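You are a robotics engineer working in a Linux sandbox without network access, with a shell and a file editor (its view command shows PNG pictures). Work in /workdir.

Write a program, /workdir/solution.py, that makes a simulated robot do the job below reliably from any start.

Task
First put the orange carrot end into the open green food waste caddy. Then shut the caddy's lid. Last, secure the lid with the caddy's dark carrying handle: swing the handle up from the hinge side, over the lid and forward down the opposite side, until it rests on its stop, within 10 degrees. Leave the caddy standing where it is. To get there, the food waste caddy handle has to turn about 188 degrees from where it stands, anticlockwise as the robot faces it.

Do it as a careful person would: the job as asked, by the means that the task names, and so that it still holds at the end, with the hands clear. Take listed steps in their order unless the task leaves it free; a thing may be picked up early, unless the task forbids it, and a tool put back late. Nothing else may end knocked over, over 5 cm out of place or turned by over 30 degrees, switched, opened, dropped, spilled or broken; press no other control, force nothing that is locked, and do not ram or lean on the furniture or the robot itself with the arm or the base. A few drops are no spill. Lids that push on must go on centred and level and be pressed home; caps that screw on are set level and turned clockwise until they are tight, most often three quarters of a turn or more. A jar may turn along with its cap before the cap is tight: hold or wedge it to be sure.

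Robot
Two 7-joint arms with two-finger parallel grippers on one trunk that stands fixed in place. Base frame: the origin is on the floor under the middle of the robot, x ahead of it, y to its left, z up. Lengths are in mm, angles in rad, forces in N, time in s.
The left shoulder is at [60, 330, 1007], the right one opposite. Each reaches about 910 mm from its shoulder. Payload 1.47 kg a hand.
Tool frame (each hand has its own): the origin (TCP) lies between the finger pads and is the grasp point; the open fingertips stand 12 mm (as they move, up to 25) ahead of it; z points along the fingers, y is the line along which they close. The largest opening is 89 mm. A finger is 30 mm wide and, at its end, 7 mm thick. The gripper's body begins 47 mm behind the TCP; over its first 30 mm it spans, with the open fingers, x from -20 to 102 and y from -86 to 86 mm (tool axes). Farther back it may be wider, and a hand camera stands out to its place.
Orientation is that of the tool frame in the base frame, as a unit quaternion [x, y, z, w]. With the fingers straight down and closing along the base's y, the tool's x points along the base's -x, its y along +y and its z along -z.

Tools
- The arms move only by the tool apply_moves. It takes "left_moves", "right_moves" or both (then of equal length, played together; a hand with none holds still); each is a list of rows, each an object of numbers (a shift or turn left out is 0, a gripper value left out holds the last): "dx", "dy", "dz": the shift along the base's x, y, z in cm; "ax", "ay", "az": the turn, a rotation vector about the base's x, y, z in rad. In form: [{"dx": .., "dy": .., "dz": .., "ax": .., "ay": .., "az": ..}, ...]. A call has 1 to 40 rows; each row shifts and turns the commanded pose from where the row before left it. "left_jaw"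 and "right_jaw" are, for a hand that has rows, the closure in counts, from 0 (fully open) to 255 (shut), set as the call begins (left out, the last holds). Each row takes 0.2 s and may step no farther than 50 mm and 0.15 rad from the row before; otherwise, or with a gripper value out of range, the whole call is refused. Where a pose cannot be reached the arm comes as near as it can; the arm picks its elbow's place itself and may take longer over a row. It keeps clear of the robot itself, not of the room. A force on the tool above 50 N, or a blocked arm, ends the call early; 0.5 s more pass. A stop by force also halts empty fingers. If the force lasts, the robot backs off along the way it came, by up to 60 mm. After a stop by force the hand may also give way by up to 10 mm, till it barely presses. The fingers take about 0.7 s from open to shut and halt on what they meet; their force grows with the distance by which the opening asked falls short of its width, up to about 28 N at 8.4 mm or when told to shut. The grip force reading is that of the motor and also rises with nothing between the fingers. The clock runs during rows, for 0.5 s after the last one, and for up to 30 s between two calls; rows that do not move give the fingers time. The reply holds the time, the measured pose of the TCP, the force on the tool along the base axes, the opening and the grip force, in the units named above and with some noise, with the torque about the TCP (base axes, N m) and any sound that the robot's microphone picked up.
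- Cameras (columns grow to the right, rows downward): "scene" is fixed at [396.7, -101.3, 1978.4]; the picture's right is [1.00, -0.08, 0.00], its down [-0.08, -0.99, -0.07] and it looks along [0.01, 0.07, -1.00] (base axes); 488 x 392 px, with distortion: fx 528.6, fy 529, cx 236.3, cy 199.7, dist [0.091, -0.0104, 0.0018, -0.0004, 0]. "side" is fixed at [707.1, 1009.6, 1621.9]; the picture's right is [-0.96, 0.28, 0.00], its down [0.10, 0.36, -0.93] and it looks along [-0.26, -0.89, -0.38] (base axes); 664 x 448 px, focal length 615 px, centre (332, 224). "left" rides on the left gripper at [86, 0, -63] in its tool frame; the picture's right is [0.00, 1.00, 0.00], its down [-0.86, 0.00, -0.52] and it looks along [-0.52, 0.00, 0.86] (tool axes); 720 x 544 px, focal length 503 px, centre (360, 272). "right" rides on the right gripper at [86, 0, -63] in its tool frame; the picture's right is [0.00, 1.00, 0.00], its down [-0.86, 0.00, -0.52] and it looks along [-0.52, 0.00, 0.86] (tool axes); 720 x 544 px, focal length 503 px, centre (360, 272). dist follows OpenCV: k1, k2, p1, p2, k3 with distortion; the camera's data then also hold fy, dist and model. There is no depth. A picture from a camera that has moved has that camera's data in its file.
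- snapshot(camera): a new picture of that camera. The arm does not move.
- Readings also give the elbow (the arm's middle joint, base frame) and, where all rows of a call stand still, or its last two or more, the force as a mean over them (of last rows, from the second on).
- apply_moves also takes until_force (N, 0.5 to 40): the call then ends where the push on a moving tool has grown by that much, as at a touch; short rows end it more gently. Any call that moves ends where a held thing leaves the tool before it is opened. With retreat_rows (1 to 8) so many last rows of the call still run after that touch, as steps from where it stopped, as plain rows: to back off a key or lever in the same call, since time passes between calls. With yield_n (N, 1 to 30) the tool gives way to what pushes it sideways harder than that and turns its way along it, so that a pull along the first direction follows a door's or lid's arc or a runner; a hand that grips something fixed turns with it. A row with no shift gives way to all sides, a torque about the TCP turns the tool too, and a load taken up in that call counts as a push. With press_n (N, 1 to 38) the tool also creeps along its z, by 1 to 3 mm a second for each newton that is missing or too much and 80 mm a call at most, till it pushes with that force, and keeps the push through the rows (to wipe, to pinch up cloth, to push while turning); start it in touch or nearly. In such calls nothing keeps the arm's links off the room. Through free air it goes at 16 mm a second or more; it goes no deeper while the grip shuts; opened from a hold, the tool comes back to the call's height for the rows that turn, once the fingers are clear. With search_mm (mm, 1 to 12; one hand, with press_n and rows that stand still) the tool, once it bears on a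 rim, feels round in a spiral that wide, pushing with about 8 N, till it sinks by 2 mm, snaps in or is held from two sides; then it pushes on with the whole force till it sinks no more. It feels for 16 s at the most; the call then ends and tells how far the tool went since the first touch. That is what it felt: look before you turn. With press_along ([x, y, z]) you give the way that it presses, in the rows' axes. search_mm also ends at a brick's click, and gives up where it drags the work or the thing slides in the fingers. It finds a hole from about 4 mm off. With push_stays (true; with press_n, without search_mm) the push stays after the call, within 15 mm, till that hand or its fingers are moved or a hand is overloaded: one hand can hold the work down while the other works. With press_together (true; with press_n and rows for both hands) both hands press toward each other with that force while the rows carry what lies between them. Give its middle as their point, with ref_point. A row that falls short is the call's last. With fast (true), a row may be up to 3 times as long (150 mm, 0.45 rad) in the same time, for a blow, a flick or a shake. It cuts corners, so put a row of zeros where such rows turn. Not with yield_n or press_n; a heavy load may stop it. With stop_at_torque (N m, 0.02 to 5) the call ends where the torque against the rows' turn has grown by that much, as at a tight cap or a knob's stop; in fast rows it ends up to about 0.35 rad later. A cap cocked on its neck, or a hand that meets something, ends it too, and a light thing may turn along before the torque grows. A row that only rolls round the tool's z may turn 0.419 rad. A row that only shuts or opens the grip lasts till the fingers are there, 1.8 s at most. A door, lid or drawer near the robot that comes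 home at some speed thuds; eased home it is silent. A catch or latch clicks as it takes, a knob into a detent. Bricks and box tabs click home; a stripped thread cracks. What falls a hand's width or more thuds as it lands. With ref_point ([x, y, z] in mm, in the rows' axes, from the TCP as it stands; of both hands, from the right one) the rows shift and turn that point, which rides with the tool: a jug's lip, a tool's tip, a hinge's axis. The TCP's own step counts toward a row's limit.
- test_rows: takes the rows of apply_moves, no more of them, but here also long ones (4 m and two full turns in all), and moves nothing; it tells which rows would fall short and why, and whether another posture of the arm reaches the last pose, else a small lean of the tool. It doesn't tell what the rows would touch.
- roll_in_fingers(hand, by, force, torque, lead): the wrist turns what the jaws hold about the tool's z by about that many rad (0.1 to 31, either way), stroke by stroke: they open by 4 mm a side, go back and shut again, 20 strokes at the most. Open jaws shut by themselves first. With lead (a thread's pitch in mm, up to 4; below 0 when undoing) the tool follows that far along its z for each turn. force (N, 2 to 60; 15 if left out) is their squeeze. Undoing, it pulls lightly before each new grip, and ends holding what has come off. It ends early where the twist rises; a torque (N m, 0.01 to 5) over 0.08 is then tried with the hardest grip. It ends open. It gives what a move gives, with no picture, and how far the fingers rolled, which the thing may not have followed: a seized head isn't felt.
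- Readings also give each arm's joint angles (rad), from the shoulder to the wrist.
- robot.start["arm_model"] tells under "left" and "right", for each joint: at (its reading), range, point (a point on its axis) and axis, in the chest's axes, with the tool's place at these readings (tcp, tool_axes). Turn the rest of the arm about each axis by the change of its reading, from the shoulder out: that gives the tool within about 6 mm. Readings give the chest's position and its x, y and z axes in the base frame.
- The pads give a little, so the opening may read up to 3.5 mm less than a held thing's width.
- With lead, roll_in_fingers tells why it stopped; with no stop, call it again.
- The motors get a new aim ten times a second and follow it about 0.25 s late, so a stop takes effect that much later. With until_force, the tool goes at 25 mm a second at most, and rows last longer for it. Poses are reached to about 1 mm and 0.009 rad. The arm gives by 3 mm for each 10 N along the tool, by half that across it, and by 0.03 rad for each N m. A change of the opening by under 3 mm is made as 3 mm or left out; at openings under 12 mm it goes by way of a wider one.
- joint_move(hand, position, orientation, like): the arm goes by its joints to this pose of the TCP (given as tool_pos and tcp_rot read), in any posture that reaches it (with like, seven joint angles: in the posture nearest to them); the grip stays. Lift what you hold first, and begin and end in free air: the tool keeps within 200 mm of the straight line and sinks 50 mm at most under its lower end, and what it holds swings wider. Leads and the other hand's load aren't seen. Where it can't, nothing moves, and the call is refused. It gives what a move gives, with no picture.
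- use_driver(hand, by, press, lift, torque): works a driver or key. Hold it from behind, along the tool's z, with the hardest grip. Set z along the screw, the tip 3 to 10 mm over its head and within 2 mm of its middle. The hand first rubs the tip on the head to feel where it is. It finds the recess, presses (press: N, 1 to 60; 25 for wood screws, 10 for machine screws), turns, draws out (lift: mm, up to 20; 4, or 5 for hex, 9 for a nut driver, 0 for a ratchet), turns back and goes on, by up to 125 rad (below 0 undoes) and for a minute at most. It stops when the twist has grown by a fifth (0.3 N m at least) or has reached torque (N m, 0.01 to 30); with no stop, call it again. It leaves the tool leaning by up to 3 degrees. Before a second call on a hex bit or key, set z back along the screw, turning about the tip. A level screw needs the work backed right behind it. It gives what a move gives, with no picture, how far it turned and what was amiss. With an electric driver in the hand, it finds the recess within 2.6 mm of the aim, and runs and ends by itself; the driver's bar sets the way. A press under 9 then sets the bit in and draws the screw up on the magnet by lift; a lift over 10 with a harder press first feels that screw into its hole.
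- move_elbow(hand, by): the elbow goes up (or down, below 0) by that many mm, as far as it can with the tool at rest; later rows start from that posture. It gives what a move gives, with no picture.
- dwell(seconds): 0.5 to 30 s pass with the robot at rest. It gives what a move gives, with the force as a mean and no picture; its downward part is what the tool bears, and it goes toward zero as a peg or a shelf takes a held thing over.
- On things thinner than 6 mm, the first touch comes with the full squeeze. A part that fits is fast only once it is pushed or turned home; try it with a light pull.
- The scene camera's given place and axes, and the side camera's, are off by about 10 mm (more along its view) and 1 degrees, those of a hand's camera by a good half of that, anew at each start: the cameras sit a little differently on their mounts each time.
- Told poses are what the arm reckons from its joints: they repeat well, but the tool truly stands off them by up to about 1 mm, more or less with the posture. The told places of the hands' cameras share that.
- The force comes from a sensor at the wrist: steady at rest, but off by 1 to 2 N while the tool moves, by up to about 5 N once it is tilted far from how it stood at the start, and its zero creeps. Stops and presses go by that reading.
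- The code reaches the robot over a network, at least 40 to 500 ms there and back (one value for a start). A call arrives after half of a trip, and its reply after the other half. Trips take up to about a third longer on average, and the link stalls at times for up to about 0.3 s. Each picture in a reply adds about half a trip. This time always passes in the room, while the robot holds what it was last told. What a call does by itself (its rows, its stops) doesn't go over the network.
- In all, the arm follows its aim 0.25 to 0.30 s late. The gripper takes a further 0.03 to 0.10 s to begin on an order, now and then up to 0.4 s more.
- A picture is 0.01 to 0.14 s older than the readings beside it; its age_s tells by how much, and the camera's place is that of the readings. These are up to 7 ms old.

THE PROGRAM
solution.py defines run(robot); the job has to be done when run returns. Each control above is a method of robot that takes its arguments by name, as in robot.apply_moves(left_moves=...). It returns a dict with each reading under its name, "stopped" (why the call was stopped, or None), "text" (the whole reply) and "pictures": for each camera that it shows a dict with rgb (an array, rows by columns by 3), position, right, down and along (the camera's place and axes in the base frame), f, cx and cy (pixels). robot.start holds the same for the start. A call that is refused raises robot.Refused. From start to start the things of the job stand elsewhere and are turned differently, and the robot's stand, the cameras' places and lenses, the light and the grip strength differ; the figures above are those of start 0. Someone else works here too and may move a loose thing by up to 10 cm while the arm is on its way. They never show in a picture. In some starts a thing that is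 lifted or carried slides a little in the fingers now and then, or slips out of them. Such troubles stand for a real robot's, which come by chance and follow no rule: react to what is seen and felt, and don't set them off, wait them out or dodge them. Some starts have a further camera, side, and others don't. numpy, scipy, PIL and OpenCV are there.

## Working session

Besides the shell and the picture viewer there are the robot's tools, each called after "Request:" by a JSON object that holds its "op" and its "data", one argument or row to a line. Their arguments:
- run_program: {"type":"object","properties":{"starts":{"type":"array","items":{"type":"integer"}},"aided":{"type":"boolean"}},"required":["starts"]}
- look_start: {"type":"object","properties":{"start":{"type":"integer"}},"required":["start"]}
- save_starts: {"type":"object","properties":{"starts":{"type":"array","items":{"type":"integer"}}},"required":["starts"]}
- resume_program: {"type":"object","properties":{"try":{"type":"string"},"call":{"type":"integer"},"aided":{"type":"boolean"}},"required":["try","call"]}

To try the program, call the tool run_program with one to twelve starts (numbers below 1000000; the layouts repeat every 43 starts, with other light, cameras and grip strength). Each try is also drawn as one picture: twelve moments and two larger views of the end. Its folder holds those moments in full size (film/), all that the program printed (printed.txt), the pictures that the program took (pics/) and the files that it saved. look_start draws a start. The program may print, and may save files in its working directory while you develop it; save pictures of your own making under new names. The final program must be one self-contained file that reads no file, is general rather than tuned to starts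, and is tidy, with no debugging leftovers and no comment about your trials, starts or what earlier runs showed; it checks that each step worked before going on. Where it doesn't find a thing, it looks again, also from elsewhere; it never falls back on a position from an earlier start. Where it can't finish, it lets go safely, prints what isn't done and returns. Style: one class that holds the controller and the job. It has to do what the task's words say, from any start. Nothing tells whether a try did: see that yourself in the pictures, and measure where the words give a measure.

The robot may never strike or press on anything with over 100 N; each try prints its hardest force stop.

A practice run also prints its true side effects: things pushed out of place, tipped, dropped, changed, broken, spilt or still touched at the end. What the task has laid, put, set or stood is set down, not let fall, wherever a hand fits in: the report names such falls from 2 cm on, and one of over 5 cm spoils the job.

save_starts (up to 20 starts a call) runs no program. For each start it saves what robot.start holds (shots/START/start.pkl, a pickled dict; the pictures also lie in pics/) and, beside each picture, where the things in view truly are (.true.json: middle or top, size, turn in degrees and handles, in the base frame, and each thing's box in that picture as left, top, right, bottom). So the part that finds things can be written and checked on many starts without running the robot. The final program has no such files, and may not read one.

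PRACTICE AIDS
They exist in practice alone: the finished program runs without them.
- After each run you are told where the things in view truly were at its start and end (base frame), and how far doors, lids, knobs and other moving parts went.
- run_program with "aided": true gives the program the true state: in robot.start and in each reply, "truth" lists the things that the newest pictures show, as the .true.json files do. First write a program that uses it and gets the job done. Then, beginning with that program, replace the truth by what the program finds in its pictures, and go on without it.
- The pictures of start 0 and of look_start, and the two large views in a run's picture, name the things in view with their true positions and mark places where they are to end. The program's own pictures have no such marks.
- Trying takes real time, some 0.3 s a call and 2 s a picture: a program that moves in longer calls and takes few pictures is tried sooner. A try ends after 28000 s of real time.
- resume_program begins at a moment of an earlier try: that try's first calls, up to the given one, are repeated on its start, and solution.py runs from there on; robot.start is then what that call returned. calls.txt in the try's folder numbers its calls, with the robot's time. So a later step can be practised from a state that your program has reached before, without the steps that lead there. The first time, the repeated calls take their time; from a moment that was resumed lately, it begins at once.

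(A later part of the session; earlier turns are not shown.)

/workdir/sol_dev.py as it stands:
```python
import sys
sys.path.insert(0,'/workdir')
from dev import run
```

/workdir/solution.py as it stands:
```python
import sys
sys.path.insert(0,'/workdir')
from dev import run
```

```bash
cd /workdir && sed -n 420,800p job.py
```

```text
        return self.evolve(population, np.array([25, 25, 0, 0.3, 0.1]), score, 5)[0]

    def find_caddy(self, lid=None):
        """Update the caddy from the latest views: near its last place first, else anywhere."""
        guess = np.r_[self.estimate[:4], self.estimate[4] if lid is None else lid]
        doubt = np.sqrt(self.covariance[0, 0] + self.covariance[1, 1])
        fit = self.fit_caddy(guess, [4, 4, 0, 0.04, 0.05]) if doubt < 70 else None
        if not fit or length((fit.estimate[:4] - guess[:4]) * [1, 1, 0, 100]) > 8 + 3 * doubt:
            if not self.surveyed:  # A mistaken first sighting must not linger in the cameras' errors.
                self.estimate[2], self.estimate[5:], self.covariance = WORKTOP_HEIGHT, 0, self.first_covariance
            # Shut, the caddy looks the same from behind, so a known one is sought near its last heading.
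            yaws = guess[3] + (np.zeros(3) if self.surveyed else np.pi / 2 * np.arange(4))
            guesses = [fit.estimate[:5]] if fit else []
            for lids in ((guess[4], guess[4]), (0, LID_OPEN)):
                guesses += [self.search_caddy(yaw, lids) for yaw in yaws]
                fits = [self.fit_caddy(rough, [40, 40, 0, 0.3, 0.1]) for rough in guesses if rough is not None]
                fit, guesses = max(filter(None, fits), key=lambda fit: fit.merit, default=None), []
                if fit:
                    break
        if fit:
            self.estimate, self.covariance = fit.estimate, fit.covariance
        return bool(fit)

    def orange_blobs(self, view):
        """The roundish orange blobs of the carrot end's size in a view."""
        blobs, (rows, columns) = [], view.orange.shape
        orange = cv2.morphologyEx(np.uint8(view.orange), cv2.MORPH_CLOSE, np.ones((3, 3)))
        for contour in cv2.findContours(orange, cv2.RETR_EXTERNAL, cv2.CHAIN_APPROX_SIMPLE)[0]:
            hull = cv2.convexHull(contour)
            moments, (left, top, width, height) = cv2.moments(hull), cv2.boundingRect(hull)
            if moments["m00"] < 15:
                continue
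            pixel = np.array([moments["m10"], moments["m01"]]) / moments["m00"]
            place = self.at_height(view, pixel, self.origin[2] + CARROT_HEIGHT / 2)[0]
            scale = view.focal[0] / self.project(view, place)[1]
            size = (2 * np.sqrt(moments["m00"] / np.pi) + 0.5) / scale
            short, long = sorted(cv2.minAreaRect(hull)[1])
            if 16 < size < 46 and long < 3 * short:
                box = np.s_[top:top + height, left:left + width]
                cut = min(left, top, columns - left - width, rows - top - height) < 2
                whole = size > 29 and long < 1.5 * short and not cut
                bright = np.percentile(view.red[box][orange[box] > 0], 75) > 0.68 * np.median(view.red)
                blobs.append(Record(view=view, pixel=pixel, place=place, whole=whole, bright=bright,
                                    weight=(1 if whole else 0.01) * scale ** 2))
        return blobs

    def in_caddy(self, blob):
        """Whether a blob lies on the caddy's floor and is seen through its opening."""
        low, high = ((self.at_height(blob.view, blob.pixel, self.origin[2] + z)[0] - self.origin) @ self.axes
                     for z in (FLOOR_Z + CARROT_HEIGHT / 2, RIM_Z))
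        return outside_outline(*low[:2], BASE) < 0 and outside_outline(*high[:2], RIM) < 0

    def carrot_in_caddy(self):
        return any(self.in_caddy(blob) for view in self.views for blob in self.orange_blobs(view))

    def counter_blobs(self, views):
        """The blobs within reach on the counter that are too bright to be coffee."""
        return [blob for view in views for blob in self.orange_blobs(view)
                if blob.bright and not self.in_caddy(blob)
                and min(length(blob.place - arm.points[1]) for arm in self.arms.values()) < 1000]

    def spot_carrot(self, earlier=()):
        """Update the carrot end's place on the counter from the latest views; False if they lack it.

        A blob counts if it lies near the last known place, or if a view from elsewhere confirms it.
        """
        blobs = self.counter_blobs(self.views)
        witnesses, best_score, best = blobs + self.counter_blobs(earlier), 0, None
        for blob in blobs:
            group = [other for other in blobs if length(other.place - blob.place) < 45]
            familiar = self.carrot is not None and length(blob.place - self.carrot) < 130
            confirmed = any(length(other.place - blob.place) < 45 and
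                            length(other.view.position - blob.view.position) > 150 for other in witnesses)
            score = (familiar + confirmed) * sum(1 if other.whole else 0.3 for other in group)
            if blob.whole and score > best_score:
                best_score = score
                best = np.average([other.place for other in group], 0, [other.weight for other in group])
        self.carrot = self.carrot if best is None else best
        self.work_area = best if self.work_area is None else self.work_area
        return best is not None

    def measure_handle(self, views):
        """The handle's angle, from where its strap shows as a dark band on the green; None if unseen."""
        angles = np.arange(HANDLE_STOP - 12 * DEGREE, HANDLE_BACK + 12 * DEGREE, DEGREE)
        arm, bar = np.arange(30, 110, 1.5), np.arange(-98, 100, 4.0)
        radius = np.r_[arm, arm, np.full(len(bar), HANDLE[0])]
        aside = np.r_[np.repeat([-HANDLE[1], HANDLE[1]], len(arm)), bar]
        radial = swung(angles)[0][:, None]
        points = HANDLE_PIVOT + radius[:, None] * radial + aside[:, None] * ASIDE
        runs = np.where((radius < HANDLE[0])[:, None], radial, ASIDE)
        points, runs = self.origin + points @ self.axes.T, runs @ self.axes.T
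        evidence = np.zeros(len(angles))
        for view in views:
            pixels, depth = self.project(view, points)
            across = unit(self.project(view, points + runs)[0] - pixels)[..., ::-1] * [1, -1]
            flank = across * (13 * view.focal[0] / np.maximum(depth, 30))[..., None]
            strap, left, right = (sample(view.green, pixels + side * flank) for side in (0, -1, 1))
            sides = np.minimum(left, right)
            band = (sides > GREEN) & (strap < 0.5 * sides) & (depth > 30)
            evidence += band.sum(1)
        evidence = np.convolve(evidence, np.ones(5) / 5, "same")
        peak = np.argmax(evidence)
        rival = evidence[np.abs(angles - angles[peak]) > 20 * DEGREE].max()
        if evidence[peak] < 18 or rival > 0.7 * evidence[peak]:
            return None
        close = np.abs(angles - angles[peak]) < 15 * DEGREE
        return np.average(angles[close], weights=evidence[close] ** 2)

    # ------------------------------------------------------------------ the arms' geometry

    def forward(self, hand, postures):
        """Tool place and axes, and a point and the axis of each joint, for rows of joint angles."""
        arm, count = self.arms[hand], len(postures)
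        axes, shift = np.tile(np.eye(3), (count, 1, 1)), np.zeros((count, 3))
        points, directions = np.empty((2, count, 7, 3))
        for joint, (point, axis) in enumerate(zip(arm.points, arm.directions)):
            angle = (postures[:, joint] - arm.at[joint])[:, None, None]
            cross = np.cross(np.eye(3), axis)
            points[:, joint], directions[:, joint] = axes @ point + shift, axes @ axis
            axes = axes @ (np.eye(3) + np.sin(angle) * cross + (1 - np.cos(angle)) * (cross @ cross))
            shift = points[:, joint] - axes @ point
        return axes @ arm.tcp + shift, axes @ arm.axes, points, directions

    def follow(self, hand, postures, place, axes, rounds):
        """Postures reached on the way to these poses by the least turning of the joints."""
        low, high = self.arms[hand].range.T
        for _ in range(rounds):
            at, at_axes, points, directions = self.forward(hand, postures)
            error = np.c_[(place - at) / 300, turn_from_to(at_axes, axes)]
            effect = np.concatenate([np.cross(directions, at[:, None] - points) / 300, directions], 2)
            normal = np.swapaxes(effect, 1, 2) @ effect + 2e-4 * np.eye(6)
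            step = (effect @ np.linalg.solve(normal, error[..., None]))[..., 0]
            step /= np.maximum(1, np.abs(step).max(1, keepdims=True) / 0.5)
            postures = np.clip(postures + step, low, high)
        return postures

    @staticmethod
    def arm_balls(hand, points, directions):
        """Centres and radii of balls that fill the arm from the wrist back to the shoulder."""
        shoulder, upper, elbow, wrist, flange = (points[..., i, :] for i in (1, 2, 3, 5, 6))
        mirror = 1 if hand == "left" else -1
        across, back, out, behind = (mirror * directions[..., i, :] for i in (3, 4, 5, 6))
        corner, knee = flange + 97 * behind, wrist + 260 * back
        balls = [(corner, 48), ((corner + wrist) / 2, 48), (wrist - 15 * out, 48), (wrist + 50 * out, 48)]
        balls += [(wrist + along * back + aside * out, 43) for along, aside in
                  ((55, 70), (100, 45), (140, 5), (175, -5), (215, 0), (275, 0))]
        balls += [(knee + aside * across, 48) for aside in (42, 84)]
        balls += [((knee + elbow) / 2 + 88 * across, 45)]
        balls += [(elbow + aside * across, 52) for aside in (86, 35, -15)]
        balls += [((shoulder + 2 * upper) / 3, 60)]
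        return np.stack([centre for centre, _ in balls], -2), np.array([r for _, r in balls], float)

    def robot_capsules(self, hand, other_posture):
        """The mast, both arms' feet and the other arm."""
        tcp, _, points, _ = (value[0] for value in self.forward(OTHER[hand], other_posture[None]))
        capsules = MAST + [(points[1], points[3], 95), (points[3], points[5], 95), (points[6], tcp, 95)]
        capsules += [(arm.points[1] - 270 * UP, arm.points[1], 80) for arm in self.arms.values()]
        return [(np.array(a, float), np.array(b, float), radius) for a, b, radius in capsules]

    # ------------------------------------------------------------------ planning

    def caddy_gaps(self, centres, lid, handle):
        """Distances of points from the tub, the lid, the handle and the counter."""
        x, y, z = np.moveaxis(((centres - self.origin) @ self.axes).astype(np.float32), -1, 0)
        rise = np.clip(z / RIM_UNDER_Z, 0, 1)
        wall = outside_outline(x, y, [a + (b - a) * rise for a, b in zip(BASE, WALL_TOP)])
        tub = np.minimum(outside_box(np.abs(wall + WALL_THICKNESS / 2) - WALL_THICKNESS / 2, z - RIM_Z),
                         outside_box(np.abs(wall - 2.2) - 5.2, np.abs(z - RIM_Z + 4.5) - 4.5))

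        def about(pivot, angle):
            cos, sin = np.float32(np.cos(angle))[..., None], np.float32(np.sin(angle))[..., None]
            u, v = x - float(pivot[0]), z - float(pivot[2])
            return u * cos + v * sin, v * cos - u * sin

        radial, normal = about(LID_PIVOT, lid)
        plate = np.minimum(outside_outline(radial - LID_MIDDLE, y, LID),
                           outside_outline(radial - LID_MIDDLE, y, TAB))
        lid_gap = outside_box(plate, np.maximum(LID_FACES[0] - normal, normal - LID_FACES[1]))
        radial, normal = about(HANDLE_PIVOT, handle)
        strap = np.maximum(np.abs(outside_outline(radial, y, HANDLE)) - STRAP[0], -8 - radial)
        return dict(tub=tub, lid=lid_gap, handle=outside_box(strap, np.abs(normal) - STRAP[1]),
                    counter=z - np.float32(FLOOR_Z) * (wall < 0))

    def trespass(self, centres, radii):
        """How deep balls reach into the space beyond the work, where other things may stand.

        Lanes from the robot to the caddy and to the carrot end count as clear, and so does the
        space above the crockery around the place where the carrot end was first found.
        """
        flat, height = centres * [1, 1, 0], centres[..., 2] - self.origin[2]

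        def beside(first_y, last, radius):
            return outside_capsule(flat, np.array([150.0, first_y, 0]), last * [1, 1, 0], radius)

        depths = [centres[..., 0] - 300, BOTTLE_HEIGHT - height]
        for middle, radius in ((self.origin, 205), (self.carrot, 85)):
            if middle is not None:
                depths += [beside(first_y, middle, radius) for first_y in (-200, 200)]
        if self.work_area is not None:
            depths.append(np.maximum(beside(self.work_area[1], self.work_area, 300), CROCKERY_HEIGHT - height))
        return np.maximum(0, np.minimum.reduce(depths) + radii)

    def crowding(self, hand, path, points, directions):
        """For each pose: 1 where the arm would touch something, 0 where it just keeps its gaps."""
        steps = path.place.shape[1]
        balls = np.array([gripper_balls(w) for w in np.broadcast_to(path.opening, steps)])
        gripper = path.place[:, :, None] + balls[..., :3] @ np.swapaxes(path.axes, -1, -2)
        arm, arm_radii = self.arm_balls(hand, points, directions)
        centres = np.concatenate([gripper, arm], 2)
        radii = np.r_[balls[0, :, 3], arm_radii].astype(np.float32)
        wanted = np.float32(np.r_[balls[0, :, 4], np.full(len(arm_radii), 18)] + np.c_[path.caution])
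        gaps = self.caddy_gaps(centres, path.lid, path.handle)
        for part, when in path.touches.items():
            gaps[part][:, when, :FINGER_BALLS] = 1e3
        crowding = 1 - ((np.minimum.reduce(list(gaps.values())) - radii) / wanted).min(2)
        if path.grip is not None:
            gaps = self.caddy_gaps((path.place + path.axes @ path.grip.place)[:, :, None], path.lid, path.handle)
            gap = np.minimum.reduce([gaps[part][..., 0] for part in ("tub", "lid", "handle")]) - 21
            crowding = np.maximum(crowding, 1 - gap / (5 + path.caution))

        outer = np.array([(0, 0, 0, 40), (92, 0, -85, 25), (0, 0, -90, 75), (0, 0, -190, 50)], float)
        hand_centres = path.place[:, :, None] + outer[:, :3] @ np.swapaxes(path.axes, -1, -2)
        coarse, coarse_radii = np.concatenate([hand_centres, arm], 2), np.r_[outer[:, 3], arm_radii]
        gap = np.minimum(coarse - ROOM_LOW, ROOM_HIGH - coarse).min(-1)
        for capsule in self.robot_capsules(hand, path.other):
            gap[..., :-1] = np.minimum(gap[..., :-1], outside_capsule(coarse[:, :, :-1], *capsule))
        own = points[:, :, None]
        gap[..., :8] = np.minimum(gap[..., :8], outside_capsule(coarse[:, :, :8], own[..., 1, :], own[..., 2, :], 60))
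        gap[..., :3] = np.minimum(gap[..., :3], outside_capsule(coarse[:, :, :3], arm[:, :, 5:6], arm[:, :, 9:10], 45))
        crowding = np.maximum(crowding, 1 - (gap - coarse_radii).min(2) / 25)

        trespass = self.trespass(centres[:, :, FINGER_BALLS:], radii[FINGER_BALLS:]).max(2)
        if path.avoid is not None:
            gap = length(coarse - path.avoid) - coarse_radii - 21
            crowding = np.maximum(crowding, 1 - gap.min(2) / 15)
        return crowding, trespass

    def path(self, place, axes, opening, **details):
        """Rows of tool poses, one row for each candidate, and what surrounds them on the way."""
        usual = dict(lid=self.lid, handle=self.handle, grip=self.grip, avoid=self.carrot,
                     other=PARKED, touches={}, caution=15 * (np.arange(place.shape[1]) == 0), cost=0)
        return Record(place=place, axes=axes, opening=opening, **{**usual, **details})

    def judge(self, hand, path, postures):
        """The cost of each candidate and its fault, which is under 1 if it can be done."""
        count, steps = postures.shape[:2]
        at, at_axes, points, directions = (
            value.reshape((count, steps) + value.shape[1:])
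            for value in self.forward(hand, postures.reshape(-1, 7)))
        miss = length(at - path.place) + 300 * length(turn_from_to(at_axes, path.axes))
        low, high = self.arms[hand].easy_range.T
        strain = 1 - np.minimum(postures - low, high - postures).min(2) / 0.15
        crowding, trespass = self.crowding(hand, path, points, directions)
        fault = np.maximum.reduce([miss / 4, 2 * strain, 2 * crowding]).max(1)
        comfort = (np.maximum(0, crowding + 1.5) ** 2).mean(1) + (np.maximum(0, strain + 1) ** 2).mean(1)
        cost = 12 * np.log1p(np.maximum(0, fault - 0.2)) + 0.3 * np.minimum(comfort, 20)
        return cost + trespass.max(1) / 6 + path.cost, fault

    def rehearse(self, hand, path, postures, rounds=5):
        """The postures, cost and fault of paths that are followed from the given postures."""
        trail = []
        for step in range(path.place.shape[1]):
            postures = self.follow(hand, postures, path.place[:, step], path.axes[:, step],
                                   2 if step else rounds)
            trail.append(postures)
        trail = np.stack(trail, 1)
        cost, fault = self.judge(hand, path, trail)
        travel = np.abs(np.diff(trail, axis=1)).max(2)
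        jerk = travel.max(1, initial=0)
        return trail, cost + 0.1 * travel.sum(1) + 4 * np.maximum(0, jerk - 0.35), np.maximum(fault, jerk / 0.7)

    def evolve(self, population, spread, score, generations):
        """The best member, with its cost and fault, of a population improved by selection."""
        members, cost, fault = score(population, True)
        for progress in np.arange(generations) / generations:
            best = np.argsort(cost)[:int(80 - 65 * progress)]
            parents, a, b = members[self.random.choice(best, (3, 160))]
            leaders = members[self.random.choice(best[:len(best) // 4], 160)]
            size = self.random.uniform(0.1, 1, (160, 1)) * 0.04 ** progress
            changed = self.random.random(parents.shape) < 0.5
            children = parents + changed * size * spread * self.random.normal(size=parents.shape)
            for drift in (a - b, leaders - parents):
                akin = length((drift / (spread + 1e-9))[:, :7]) < 5
                children += (akin * self.random.uniform(0, 0.9, 160))[:, None] * drift
            members, cost, fault = (np.concatenate([old[best], new]) for old, new in
                                    zip((members, cost, fault), score(children, False)))
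        best = np.argmin(cost)
        return members[best], cost[best], fault[best]

    def plan(self, hand, shape, bounds, generations=24):
        """Search the bounded parameters of a path's shape, and the posture to begin it in."""
        low, high = np.array(bounds, float).T
        now = self.posture(hand)

        def score(members, fresh):
            values = np.clip(members[:, 7:], low, high)
            trail, cost, fault = self.rehearse(hand, shape(values), members[:, :7], 18 if fresh else 5)
            for posture in self.tried[hand]:
                cost += 1.5 * np.maximum(0, 1 - length(trail[:, 0] - posture))
            return np.c_[trail[:, 0], values], cost + 0.08 * length(trail[:, 0] - now), fault

        seeds = self.random.normal([0.4, 0.1, 0, 1.3, 0, 1.2, 0], [0.7, 0.6, 0.7, 0.3, 1, 0.5, 1.5], (700, 7))
        seeds[:100] = now
        population = np.c_[seeds, self.random.uniform(low, high, (len(seeds), len(low)))]
        best, cost, fault = self.evolve(population, np.r_[np.full(7, 0.4), (high - low) / 5], score, generations)
        return Record(hand=hand, shape=shape, bounds=bounds, posture=best[:7], values=best[7:],
                      cost=cost, fault=fault)

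    def best_plan(self, hands, shape, bounds, tries=3, generations=24):
        """The cheapest of several searches, which end early once a plan is good."""
        plans = []
        for attempt in range(tries):
            plans += [self.plan(hand, shape, bounds, generations) for hand in hands]
            best = min(plans, key=lambda plan: plan.cost)
            if best.fault < 0.6 and best.cost < 2 + 1.5 * attempt:
                break
        return best

    def adapt(self, plan):
        """The planned path, fitted to the arm's true posture and the latest look; None if it fails."""
        low, high = np.array(plan.bounds, float).T
        now, (place, axes) = self.posture(plan.hand), self.pose(plan.hand)

        def score(members, _):
            values = np.clip(members, low, high)
            path = plan.shape(values)
            _, cost, fault = self.rehearse(plan.hand, path, np.tile(now, (len(values), 1)))
            jump = length(path.place[:, 0] - place) + 150 * length(turn_from_to(axes, path.axes[:, 0]))
            return values, cost + (jump / 50) ** 2, np.maximum(fault, jump / 70)

        spread = (high - low) / 40
        population = plan.values + spread * self.random.normal(size=(160, len(low))) * np.linspace(0, 1, 160)[:, None]
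        values, _, fault = self.evolve(population, spread, score, 10)
        path = plan.shape(values[None])
        return Record(hand=plan.hand, place=path.place[0], axes=path.axes[0]) if fault < 1.1 else None

    def plan_way(self, hand, goal):
        """Closely spaced postures that lead through free air to the goal, or None."""
        now, (low, high) = self.posture(hand), self.arms[hand].easy_range.T
        low, high = np.minimum.reduce([low + 0.15, now, goal]), np.maximum.reduce([high - 0.15, now, goal])

        def postures_of(members, count):
            t = (1 - np.cos(np.linspace(0, np.pi, count))) / 2
            bends = np.sin(np.pi * np.outer(t, [1, 2, 3])) @ members.reshape(-1, 3, 7)
            return np.clip(now + np.outer(t, goal - now) + bends, low, high)

        def score(members, _=None, count=37):
            trail = postures_of(members, count)
            place, axes, points, directions = (value.reshape(trail.shape[:2] + value.shape[1:])
                                               for value in self.forward(hand, trail.reshape(-1, 7)))
            path = self.path(place, axes, self.reading(hand, "grip_width"), caution=25,
                             other=self.posture(OTHER[hand]))
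            crowding, trespass = self.crowding(hand, path, points, directions)
            gone = np.cumsum(length(np.diff(place, axis=1, prepend=place[:, :1])), 1)
            # Near its ends a way may be as close to things as the ends themselves are.
            allowed = np.maximum(crowding[:, :1] - gone / 200, crowding[:, -1:] - (gone[:, -1:] - gone) / 200)
            allowed = np.maximum(allowed, 0)
            fault = 2 * ((crowding - allowed) / np.maximum(0.1, 1 - allowed)).max(1)
            effort = length(np.diff(trail, axis=1)).sum(1) + gone[:, -1] / 400
            unease = trespass.mean(1) + 2 * np.maximum(0, crowding + 1).mean(1)
            return members, 12 * np.log1p(np.maximum(0, fault)) + 0.3 * effort + unease, fault

        best = np.zeros(21)
        if score(best[None], count=161)[1][0] > 0.3 * length(goal - now) + 1.3:
            spread = np.outer([0.5, 0.2, 0.1], [1, 1, 1, 1, 1, 1, 0.5]).ravel()
            population = 1.5 * spread * self.random.normal(size=(300, 21)) * self.random.random((300, 1))
            best = self.evolve(population, spread / 2, score, 12)[0]
        return postures_of(best[None], 161)[0] if score(best[None], count=161)[2][0] < 1.2 else None

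    # ------------------------------------------------------------------ the shapes of the paths

    def view_path(self, values, target, unlike=()):
        """One pose whose camera faces the target, turned well away from the given tool axes."""
        azimuth, elevation, distance, roll = values.T
        along = -vectors(np.cos(azimuth) * np.cos(elevation), np.sin(azimuth) * np.cos(elevation),
                         np.sin(elevation))
        level = tool_axes(along, vectors(np.cos(azimuth), np.sin(azimuth), -1))
        axes = level @ turn(roll[:, None] * UP) @ CAMERA_AXES
        place = placed(target - distance[:, None] * along, axes, CAMERA_PLACE)
        cost = sum(2 * np.maximum(0, 1.3 - length(turn_from_to(axes, other))) +
                   4 * np.maximum(0, 0.8 - length((axes - other) @ CAMERA_AXES[2])) for other in unlike)
```

```bash
cd /workdir && sed -n 800,1200p job.py
```

```text
                   4 * np.maximum(0, 0.8 - length((axes - other) @ CAMERA_AXES[2])) for other in unlike)
        return self.path(place[:, None], axes[:, None], FULL_OPENING, caution=25, cost=cost)

    def pick_path(self, values):
        """Down onto the carrot end with the fingers level beside it, and up again."""
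        heading, pitch, rise = values.T
        axes = leaning(heading, pitch * np.cos(heading), pitch * np.sin(heading))
        tip = fingertip(CARROT_WIDTH)
        place = placed(self.carrot, axes, vectors(9 * np.clip(pitch / 0.7, -1, 1), 0, tip - 9))
        place[:, 2] = self.origin[2] + 3.5 + tip * np.cos(pitch) + 15 * np.abs(np.sin(pitch))
        away = unit(rise[:, None] * UP - (1 - rise[:, None]) * axes[..., 2])
        distance = np.array([100, 60, 30, 0, 0, 30, 60, 100.0])
        return self.path(place[:, None] + distance[:, None] * away[:, None], axes[:, None].repeat(8, 1),
                         [PICK_OPENING] * 4 + [CARROT_WIDTH] * 4, touches={"counter": slice(None)},
                         avoid=None, cost=1.5 * pitch ** 2)

    def put_path(self, values):
        """The held carrot end from above the rim down to the caddy's floor, or as near as can be."""
        t, lift = np.linspace(0, 1, 12), values[:, 0]
        bends = values[:, 6:].reshape(-1, 2, 5) ** 3 * [90, 90, 0.7, 0.7, 0.6]
        course = values[:, None, 1:6] + blend(np.pad(bends, ((0, 0), (0, 1), (0, 0))), t)
        x, y, lean_x, lean_y, heading = np.moveaxis(course, -1, 0)
        axes = leaning(heading, lean_x, lean_y)
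        grip = self.grip or Record(place=16 * UP, upright=-UP)
        upward = axes[:, -1, 2]
        tilt = np.abs(upward @ grip.upright)
        carrot = (CARROT_HEIGHT * tilt + CARROT_WIDTH * np.sqrt(np.maximum(0, 1 - tilt ** 2))) / 2
        corners = vectors([[-15], [15]], [-25, 25], fingertip(CARROT_WIDTH)).reshape(4, 3) - grip.place
        lowest = (FLOOR_Z + 3 + lift + np.maximum(carrot, -(upward @ corners.T).min(1)))[:, None]
        above = (RIM_Z + 65 - lowest) * (1 - t)
        centre = vectors(x - 0.7 * above * values[:, 3:4], y - 0.7 * above * values[:, 4:5], lowest + above)
        return self.path(self.origin + placed(centre, axes, grip.place) @ self.axes.T, self.axes @ axes,
                         RELEASE_OPENING, touches={"counter": slice(None)}, grip=grip, avoid=None,
                         cost=lift / 25 + 6 * np.clip(lift / 8 - 1, 0, 1))

    def cage_path(self, values, part):
        """Open fingers astride a corner of the lid or the handle lead it round its pivot.

        Both fingertips reach past the edge, so the part follows whether it sticks or falls.
        """
        side, flip = np.where(values[:, :2] < 0, -1.0, 1.0).T[:, :, None, None]
        last = values[:, 2:3]
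        t = np.r_[0, 0, 0, 0, np.linspace(0, 1, part.steps), 1, 1, 1, 1]
        angle = getattr(self, part.name) * (1 - t) + last * t
        radial, tangent = swung(angle)
        sideways, dive = np.moveaxis(blend(values[:, 3:].reshape(-1, 3, 2), t), -1, 0)[..., None]
        sideways, dive = np.clip(sideways, *CAGE_SIDEWAYS), np.clip(dive, *CAGE_DIVE)
        inward = -np.cos(sideways) * radial - np.sin(sideways) * side * ASIDE
        axes = tool_axes(np.cos(dive) * inward + np.sin(dive) * tangent, flip * tangent)
        corner = part.pivot + part.corner[0] * radial + part.corner[1] * side * ASIDE + part.corner[2] * tangent
        edge = np.interp(np.abs(sideways - np.pi / 4), *CORNER_EDGE)
        slant = CAGE_REACH * np.tan(dive)
        play = CAGE_OPENING * np.cos(dive) - np.abs(slant) - part.thickness
        tips = corner + (CAGE_REACH - edge + CAGE_OPENING / 2 * np.abs(np.sin(dive))) * inward
        tips += (slant / 2 - np.maximum(0, play / 2 - CAGE_SLACK)) * tangent
        back = np.r_[75, 45, 20, np.zeros(part.steps + 2), 20, 45, 75]
        place = placed(tips, axes, vectors(0, 0, fingertip(CAGE_OPENING) + back))
        touching = slice(4, -4 if part.rests else None)
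        return self.path(self.origin + place @ self.axes.T, self.axes @ axes, CAGE_OPENING,
                         touches={part.name: touching}, **{part.name: angle},
                         cost=4 * (last[:, 0] - part.last[0]) + (dive[..., 0] ** 4).max(1))

    def press_path(self, values):
        """Shut fingertips down onto the lid near its catch, inside the caddy's footprint."""
        heading, pitch, aside = values.T
        axes = leaning(heading, pitch * np.cos(heading), pitch * np.sin(heading))
        spot = self.origin + vectors(60, aside, LID_PIVOT[2] + LID_FACES[1]) @ self.axes.T
        place = placed(spot, axes, vectors(15 * np.clip(pitch / 0.05, -1, 1), 0, fingertip(0)))
        raised = 2 * LID_MIDDLE * np.sin(self.lid)
        return self.path(place[:, None] + np.outer([raised + 65, raised + 35, 0], UP), axes[:, None].repeat(3, 1),
                         0, touches={"lid": [2]}, lid=self.lid * np.array([1, 1, 0]),
                         cost=2 * pitch ** 2 + (aside / 60) ** 2)

    # ------------------------------------------------------------------ moving

    def set_opening(self, hand, opening):
        jaw = round(255 * (1 - opening / FULL_OPENING))
        self.state = self.robot.apply_moves(**{f"{hand}_moves": [{"dx": 0.0}] * 5, f"{hand}_jaw": jaw})

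    def holds_carrot(self, hand):
        return 0.5 * CARROT_HEIGHT < self.reading(hand, "grip_width") < 1.35 * CARROT_WIDTH

    def move(self, hand, places, axes, pace=12, guard=12):
        """Lead the tool through poses; True if it arrives without meeting anything."""
        rows, (place, facing) = [], self.pose(hand)
        for next_place, next_facing in zip(places, axes):
            shift, twist = next_place - place, turn_from_to(facing, next_facing)
            count = int(max(length(shift) / pace, length(twist) / 0.1)) + 1
            row = dict(zip(("dx", "dy", "dz", "ax", "ay", "az"), (np.r_[shift / 10, twist] / count).tolist()))
            rows, place, facing = rows + [row] * count, next_place, next_facing
        for first in range(0, len(rows), 40):
            self.state = self.robot.apply_moves(**{f"{hand}_moves": rows[first:first + 40]}, until_force=guard)
            if self.state["stopped"]:
                return False
        return length(self.pose(hand)[0] - place) < 6

    def trace(self, path, steps, **how):
        return self.move(path.hand, path.place[steps], path.axes[steps], **how)

    def back_out(self, path, before=None):
        """Go back to a path's beginning along the part of it that has been done."""
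        reached = np.argmin(length(path.place[:before] - self.pose(path.hand)[0]))
        self.trace(path, slice(max(reached - 1, 0), None, -1), guard=25)

    def travel(self, hand, goal):
        """Take the arm to a posture by short moves of its joints; False if it does not get there."""
        for _ in range(4):
            way = self.plan_way(hand, goal)
            if way is not None and self.hop_along(hand, way):
                return True
            if self.grip and not self.holds_carrot(hand):
                break
        return False

    def hop_along(self, hand, way):
        """Follow a way by short moves of the joints, but by feel where the hand is near something."""
        places, axes, _, _ = self.forward(hand, way)
        balls = gripper_balls(self.reading(hand, "grip_width"))
        gaps = self.caddy_gaps(places[:, None] + balls[:, :3] @ np.swapaxes(axes, 1, 2), self.lid, self.handle)
        near = (np.minimum.reduce(list(gaps.values())) - balls[:, 3]).min(1) < 50
        weighted, done = way * [1, 1, 1, 1, 0.7, 0.7, 0.5], 0
        while done < len(way) - 1:
            by_feel = near[done + 1]
            for end in range(len(way) - 1, done, -1):
                bow = weighted[done:end + 1] - weighted[done]
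                chord = unit(bow[-1])
                if (np.abs(bow).max() < (0.3 if by_feel else 0.55) and np.all(near[done + 1:end + 1] == by_feel)
                        and length(bow - np.outer(bow @ chord, chord)).max() < 0.04):
                    break
            piece = np.linspace(done, end, 5).round().astype(int)[1:]
            if by_feel and not self.move(hand, places[piece], axes[piece]):
                return False
            try:
                self.state = self.robot.joint_move(
                    hand=hand, position=places[end].tolist(), like=way[end].tolist(),
                    orientation=Rotation.from_matrix(axes[end]).as_quat().tolist())
            except self.robot.Refused:
                if not by_feel:
                    self.move(hand, places[piece], axes[piece])
            astray = end < len(way) - 1 and np.abs(self.posture(hand) - way[end]).max() > 0.35
            if self.state["stopped"] or astray:
                return False
            done = end
        return length(self.pose(hand)[0] - places[-1]) < 40

    def park(self, hand):
        if np.abs(self.posture(hand) - PARKED).max() > 0.35 and not self.travel(hand, PARKED):
            raise RuntimeError(f"the {hand} arm finds no way to its parking place")

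    def look(self, hand=None, lid=None):
        """Take pictures with the fixed cameras and one hand's, and update the caddy from them."""
        self.state = self.robot.dwell(seconds=0.5)
        names = self.fixed_cameras + ([hand] if hand else [])
        self.views = [self.view(name, self.robot.snapshot(camera=name)["pictures"][name]) for name in names]
        return self.find_caddy(lid)

    def look_from(self, hand, target, elevation, distance, unlike=(), azimuth=ANY_TURN):
        """Carry a hand's camera to where it faces the target, and look."""
        plan = self.best_plan([hand], lambda values: self.view_path(values, target, unlike),
                              [azimuth, elevation, distance, ANY_TURN], tries=1)
        if plan.fault > 1:
            return False
        self.park(OTHER[hand])
        if self.travel(hand, plan.posture) and self.look(hand):
            return True
        self.tried[hand].append(plan.posture)
        return False

    def look_at_caddy(self, hand, unlike=()):
        return self.look_from(hand, self.origin + 170 * UP, (0.5, 1.45), (400, 520), unlike)

    def survey(self, hand):
        """View the caddy from several sides until its place and this camera's mount are well known."""
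        if hand in self.surveyed:
            return
        used = []
        for _ in range(6):
            if self.look_at_caddy(hand, used):
                used.append(self.pose(hand)[1])
            if len(used) >= 3 and np.diag(self.covariance)[:3].max() < 1.3 ** 2:
                break
        if len(used) < 2:
            raise RuntimeError("the caddy cannot be seen well enough from the hand")
        self.surveyed.add(hand)

    def line_up(self, plan, opening=None, check=lambda: True):
        """Go to a plan's first pose and look again; the path as it then should be, or None."""
        if plan.fault > 1.1:
            return None
        self.park(OTHER[plan.hand])
        if opening is not None:
            self.set_opening(plan.hand, opening)
        self.tried[plan.hand].append(plan.posture)
        expected, arrived = self.origin.copy(), self.travel(plan.hand, plan.posture)
        if self.look(plan.hand) and arrived and length(self.origin - expected) < 15:
            return self.adapt(plan) if check() else None
        self.look_at_caddy(plan.hand)
        return None

    # ------------------------------------------------------------------ the job

    def begin(self):
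        """Find the caddy, in the first pictures or else from other places, and clear the arms."""
        self.views = [self.view(name, picture) for name, picture in self.robot.start["pictures"].items()]
        found = self.find_caddy()
        for hand in HANDS:
            self.park(hand)
        found = found or self.look()
        for hand, aside in (("left", 0), ("right", -250), ("left", 250)):
            found = found or self.look_from(hand, self.origin + aside * ASIDE + 150 * UP, (0.7, 1.1), (600, 750))
        if not found:
            raise RuntimeError("the caddy is not to be seen")

    def seek_carrot(self, lifted):
        """Look for the carrot end from place after place; False if, once lifted, it lies in the caddy."""
        ring = [self.origin + 270 * vectors(np.cos(angle), np.sin(angle), 0)
                for angle in np.radians([90, 40, 140, -90, -150, -30])]
        glimpsed = [blob.place for blob in self.counter_blobs(self.views) if blob.whole][:2]
        spots = [self.origin] * lifted + ([] if self.carrot is None else [self.carrot]) + glimpsed + ring
        earlier = []
        while not (lifted and self.carrot_in_caddy()):
            if self.spot_carrot(earlier):
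                return True
            if not spots:
                raise RuntimeError("the carrot end is not to be seen")
            spot, earlier = spots.pop(0), earlier + self.views
            steep = length(spot - self.origin) < 100
            hand = "left" if spot[1] > -150 else "right"
            self.look_from(hand, spot, (1.2 if steep else 0.8, 1.55), (420, 560))
        return False

    def plan_put(self, hand):
        """The way into the caddy that gets lowest: to its floor wherever the arm can."""
        for lift, tries in (((0, 0), 10), ((0, 45), 4), ((45, 200), 2)):
            plan = self.best_plan([hand], self.put_path, [lift] + PUT_BOUNDS, tries, 60)
            if plan.fault < 0.9:
                break
        plan.bounds = [(0, 200)] + PUT_BOUNDS
        return plan

    def choose_put(self):
        """The way into the caddy for the hand that best manages both the pick and that way."""
        picks = [self.best_plan([hand], self.pick_path, PICK_BOUNDS, 2) for hand in HANDS]
        best, least = None, np.inf
        for pick in sorted(picks, key=lambda plan: plan.cost):
            if best is None or pick.fault < 0.9 and pick.cost + 1.5 < least:
                put = self.plan_put(pick.hand)
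                if pick.cost + put.cost < least:
                    best, least = put, pick.cost + put.cost
        return best

    def pick_carrot(self, hand):
        """Take the carrot end off the counter; True if the hand then holds it."""
        plan = self.best_plan([hand], self.pick_path, PICK_BOUNDS)
        path = self.line_up(plan, PICK_OPENING, check=self.spot_carrot)
        if path is None:
            return False
        if self.trace(path, slice(0, 4), guard=8):
            self.set_opening(hand, 0)
            place, axes = self.pose(hand)
            if self.holds_carrot(hand):
                self.trace(path, slice(4, None))
            if self.holds_carrot(hand):
                self.grip = Record(hand=hand, place=(self.carrot - place) @ axes, upright=UP @ axes)
                return True
        self.set_opening(hand, PICK_OPENING)
        self.back_out(path, 4)
        return False

    def put_carrot(self, plan):
        """Lower the held carrot end into the caddy and let go of it there."""
        hand = plan.hand
        for attempt in range(3):
            path = self.line_up(self.plan_put(hand) if attempt else plan)
            if path is not None and self.holds_carrot(hand):
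                self.trace(path, slice(None), guard=8)
                if length(self.pose(hand)[0] - path.place[-1]) < 20 and self.holds_carrot(hand):
                    self.set_opening(hand, self.reading(hand, "grip_width") + RELEASE_OPENING - CARROT_WIDTH)
                    self.grip = None
                self.back_out(path)
            if self.grip is None or not self.holds_carrot(hand):
                self.grip = None
                return
        raise RuntimeError("the hand finds no way into the caddy")

    def bin_carrot(self):
        """Fetch the carrot end, again if need be, until it is seen lying in the caddy."""
        lifted = False
        for _ in range(9):
            if not self.seek_carrot(lifted):
                self.carrot = None
                return
            put = self.choose_put()
            self.survey(put.hand)
            if self.pick_carrot(put.hand):
                lifted = True
                self.put_carrot(put)
            self.look(put.hand)
        raise RuntimeError("the carrot end does not come to lie in the caddy")

    def swing(self, part):
        """Lead the lid or the handle round its pivot; the hand that did it, or None."""
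        plan = self.best_plan(HANDS, lambda values: self.cage_path(values, part),
                              [(-1, 1), (-1, 1), part.last] + CAGE_KNOTS, 4, 36)
        path = self.line_up(plan, CAGE_OPENING)
        if path is None:
            return None
        if not self.trace(path, slice(None), pace=10):
            self.back_out(path)
        return path.hand

    def press_lid(self):
        """Press on the lid, harder by degrees, until its catch takes; True if it does."""
        path = self.line_up(self.best_plan(HANDS, self.press_path, PRESS_BOUNDS), 0)
        if path is None:
            return False
        clicked = False
        if self.move(path.hand, [path.place[0], path.place[-1] + 15 * UP], path.axes[:2], guard=8):
            for force in (10, 16, 22, 28, 33, 38):
                self.state = self.robot.apply_moves(**{f"{path.hand}_moves": [{"dx": 0.0}] * 8},
                                                    press_n=force, press_along=[0, 0, -1])
                clicked = "click" in self.state["text"]
                if clicked or self.state["stopped"]:
                    break
        self.trace(path, [0], guard=25)
        return self.look(path.hand, lid=0) and self.lid < (2 if clicked else 1) * DEGREE

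    def shut_lid(self):
        """Lead the lid down and press it home, until it is seen to be shut."""
        for _ in range(6):
            if self.lid > 30 * DEGREE:
                hand = self.swing(LID_SWING)
                self.look(hand, lid=2 * DEGREE if hand else None)
            elif self.press_lid():
                return
        raise RuntimeError("the lid does not latch")

    def see_handle(self, hand):
        """Measure the handle's angle, from more places if need be."""
        self.look(hand)
        views, used = self.views, []
        for spread in (1.4, 1.7, 1.7, np.pi, np.pi, None):
            angle = self.measure_handle(views)
            if angle is not None:
                self.handle = np.clip(angle, HANDLE_STOP, HANDLE_BACK)
                return
            if spread and self.look_from(hand, self.origin + 130 * UP, (0.4, 0.7), (320, 450), used,
                                         azimuth=self.estimate[3] + np.array([-spread, spread])):
                views = views + [view for view in self.views if view.name == hand]
                used.append(self.pose(hand)[1])
        raise RuntimeError("the handle is not to be seen")

    def swing_handle(self):
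        """Lead the handle over the lid, until it is seen resting on its stop."""
        for _ in range(5):
            hand = self.swing(HANDLE_SWING)
            if hand:
                self.see_handle(hand)
            if self.handle < HANDLE_STOP + 6 * DEGREE:
                return
        raise RuntimeError("the handle does not reach its stop")

    def withdraw(self):
        """Set back what is still held and take both hands clear."""
        for _ in range(3):
            path = self.grip and self.line_up(self.best_plan([self.grip.hand], self.pick_path, PICK_BOUNDS))
            if path:
                self.trace(path, slice(0, 4), guard=6)
                self.set_opening(path.hand, PICK_OPENING)
                self.grip = None
                self.back_out(path, 4)
        for hand in HANDS:
            self.park(hand)

    def run(self):
        steps = [("find the caddy", self.begin), ("put the carrot end into the caddy", self.bin_carrot),
                 ("shut the lid", self.shut_lid), ("swing the handle onto its stop", self.swing_handle)]
        troubles = (RuntimeError, ValueError, cv2.error, self.robot.Refused)
        try:
            while steps:
                self.tried = {hand: [] for hand in HANDS}
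                steps[0][1]()
                print("Done:", steps.pop(0)[0])
        except troubles as trouble:
            print(f"Stopped: {trouble}. Not done:", "; ".join(name for name, _ in steps))
        try:
            self.withdraw()
        except troubles as trouble:
            print(f"The hands are not parked: {trouble}.")


def run(robot):
    CaddyJob(robot).run()
```

```bash
cd /workdir && echo "{548:'noside',624:'noside'}" > inject.txt && cp sol_dev.py solution.py && cat rep.py && ls
```

```text
import sys,glob,re
for a in sys.argv[1:]:
  for d in sorted(glob.glob(f'runs/{a}*')):
    L=open(d+('/dev.txt' if glob.glob(d+'/dev.txt') else '/printed.txt')).read().splitlines();print('==',d,len(L))
    for l in L:
        m=re.search(r'o \[(.*?)\] yaw (\S+) lid (\S+).*\| T \[(.*?)\] yaw (\S+) lid (\S+) h (\S+)',l)
        if m:
            o=[float(x) for x in m[1].split()];t=[float(x) for x in m[4].split(',')]
            e=max(abs(o[0]-t[0]),abs(o[1]-t[1]),abs(o[2]-900));y=abs((float(m[2])+90-float(m[5])+180)%360-180)
            dl=abs(float(m[3])-float(m[6])) if m[6]!='None' else 0
            if ' True ' in l and (e<2.5 and y<1.5 and dl<1.5 or float(re.search(r'sd \[\s*(\S+)',l)[1])>1.5):continue
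        elif re.search(r'hop_along \w+ True|adapt ok|Done:|press_lid True|carrot_in_caddy',l):continue
        elif 'best_plan' in l:
            c=re.search(r'best_plan (\S+) (\w+) cost (\S+) fault (\S+)',l)
            if float(c[3])<2:continue
        elif re.search(r'move \w+ True.*stop None \[\]',l):continue
        elif re.search(r'spot_carrot True',l) and (lambda m:m and max(abs(float(a)-float(b)) for a,b in zip(m[1].split()[:2],m[2].split(',')))<3)(re.search(r'True \[(.*?)\] \| T \[(.*?)\]',l)):continue
        elif re.search(r'apply_moves \d+ \[\]',l):continue
        elif 'HOP' in l and max(map(float,re.search(r'\[(.*)\]',l)[1].split()))<0.3 and float(l.split()[-1])<0.25:continue
        print(l[:210])
__pycache__
balls.py
blobs.py
build.sh
camerr.pkl
dbg.py
dev.py
h19.py
h22.py
hm.py
hv.py
inject.txt
job.py
lib.py
lk.py
m2.py
mont.py
moved.py
off.py
off2.py
off3.py
ov.py
ov2.py
pics
rep.py
runs
shape.py
shots
sizes.py
sol_dev.py
solution.py
src
src_ctx3
start0
summ.py
t.py
tsee.py
view
vis.py
```

Request:
{"op": "run_program", "data": {
  "starts": [190,277,26],
  "aided": true
}}

```text
start 190: the program ran to its end; ended at 272 s after 104 calls; force stops 0; side effects: none; picture: runs/029_start190/film.png
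truly, at the start (base frame, mm): carrot end middle [466.0, 217.0, 912.0], turned -38.0 degrees; food waste caddy middle [548.0, -227.0, 994.0], turned -101.0 degrees; food waste caddy lid middle [676.0, -251.0, 1179.0], turned to 108.0 degrees (shut 0.0, open 108.0); food waste caddy handle middle [640.0, -245.0, 1053.0], turned to -94.0 degrees (shut -94.0, open 94.0)
truly, at the end (base frame, mm): carrot end middle [551.0, -220.0, 916.0], turned 55.0 degrees; food waste caddy middle [549.0, -228.0, 994.0], turned -101.0 degrees; food waste caddy lid middle [548.0, -227.0, 1095.0], turned to -0.0 degrees (shut 0.0, open 108.0); food waste caddy handle middle [457.0, -209.0, 1053.0], turned to 94.0 degrees (shut -94.0, open 94.0)
truly, parts that move: food waste caddy lid turns from 0 (shut) to 108 (open) degrees: 108 at the start, -0 to 108 on the way, -0 at the end; food waste caddy handle turns from -94 (shut) to 94 (open) degrees: -94 at the start, -94 to 94 on the way, 94 at the end; top kitchen unit drawer slides from 0 (shut) to 460 (open) mm: 0 at the start, 0 to 0 on the way, 0 at the end; second kitchen unit drawer slides from 0 (shut) to 460 (open) mm: 0 at the start, 0 to 0 on the way, 0 at the end; limescale spray trigger turns from 0 (shut) to 20 (open) degrees: -0 at the start, -0 to -0 on the way, -0 at the end; pan cupboard door turns from 0 (shut) to 108 (open) degrees: 0 at the start, 0 to 0 on the way, 0 at the end; spray bottle trigger turns from 0 (shut) to 20 (open) degrees: -0 at the start, -0 to -0 on the way, -0 at the end

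start 277: the program ran to its end; ended at 275 s after 99 calls; force stops 0; side effects: none; picture: runs/029_start277/film.png
truly, at the start (base frame, mm): carrot end middle [585.0, 163.0, 912.0], turned 49.0 degrees; food waste caddy middle [624.0, -182.0, 994.0], turned 94.0 degrees; food waste caddy lid middle [494.0, -192.0, 1179.0], turned to 108.0 degrees (shut 0.0, open 108.0); food waste caddy handle middle [531.0, -189.0, 1053.0], turned to -94.0 degrees (shut -94.0, open 94.0)
truly, at the end (base frame, mm): carrot end middle [623.0, -226.0, 916.0], turned -102.0 degrees; food waste caddy middle [624.0, -182.0, 994.0], turned 94.0 degrees; food waste caddy lid middle [625.0, -182.0, 1095.0], turned to -0.0 degrees (shut 0.0, open 108.0); food waste caddy handle middle [717.0, -175.0, 1053.0], turned to 94.0 degrees (shut -94.0, open 94.0)
truly, parts that move: food waste caddy lid turns from 0 (shut) to 108 (open) degrees: 108 at the start, -0 to 108 on the way, -0 at the end; food waste caddy handle turns from -94 (shut) to 94 (open) degrees: -94 at the start, -94 to 94 on the way, 94 at the end; top kitchen unit drawer slides from 0 (shut) to 460 (open) mm: 0 at the start, 0 to 0 on the way, 0 at the end; second kitchen unit drawer slides from 0 (shut) to 460 (open) mm: 0 at the start, 0 to 0 on the way, 0 at the end; spray bottle trigger turns from 0 (shut) to 20 (open) degrees: -0 at the start, -0 to -0 on the way, -0 at the end; limescale spray trigger turns from 0 (shut) to 20 (open) degrees: -0 at the start, -0 to -0 on the way, -0 at the end

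start 26: the program ran to its end; ended at 251 s after 108 calls; force stops 0; side effects: none; picture: runs/029_start26/film.png
truly, at the start (base frame, mm): carrot end middle [844.0, 371.0, 912.0], turned -59.0 degrees; food waste caddy middle [583.0, 2.0, 994.0], turned -47.0 degrees; food waste caddy lid middle [679.0, 91.0, 1179.0], turned to 108.0 degrees (shut 0.0, open 108.0); food waste caddy handle middle [652.0, 66.0, 1053.0], turned to -94.0 degrees (shut -94.0, open 94.0); spray bottle trigger middle [529.0, -354.0, 1125.0], turned to -0.0 degrees (shut 0.0, open 20.0); spray bottle middle [559.0, -375.0, 1035.0], turned -35.0 degrees; limescale spray middle [672.0, -375.0, 1035.0], turned -39.0 degrees
truly, at the end (base frame, mm): food waste caddy middle [585.0, 3.0, 994.0], turned -48.0 degrees; food waste caddy lid middle [584.0, 2.0, 1095.0], turned to -0.0 degrees (shut 0.0, open 108.0); food waste caddy handle middle [515.0, -60.0, 1053.0], turned to 94.0 degrees (shut -94.0, open 94.0); spray bottle trigger middle [529.0, -354.0, 1125.0], turned to -0.0 degrees (shut 0.0, open 20.0); spray bottle middle [559.0, -375.0, 1035.0], turned -35.0 degrees; limescale spray trigger middle [643.0, -352.0, 1125.0], turned to -0.0 degrees (shut 0.0, open 20.0)
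truly, parts that move: food waste caddy lid turns from 0 (shut) to 108 (open) degrees: 108 at the start, -0 to 108 on the way, -0 at the end; food waste caddy handle turns from -94 (shut) to 94 (open) degrees: -94 at the start, -94 to 94 on the way, 94 at the end; spray bottle trigger turns from 0 (shut) to 20 (open) degrees: -0 at the start, -0 to -0 on the way, -0 at the end; limescale spray trigger turns from 0 (shut) to 20 (open) degrees: -0 at the start, -0 to -0 on the way, -0 at the end; top kitchen unit drawer slides from 0 (shut) to 460 (open) mm: 0 at the start, 0 to 0 on the way, 0 at the end; second kitchen unit drawer slides from 0 (shut) to 460 (open) mm: 0 at the start, 0 to 0 on the way, 0 at the end
```

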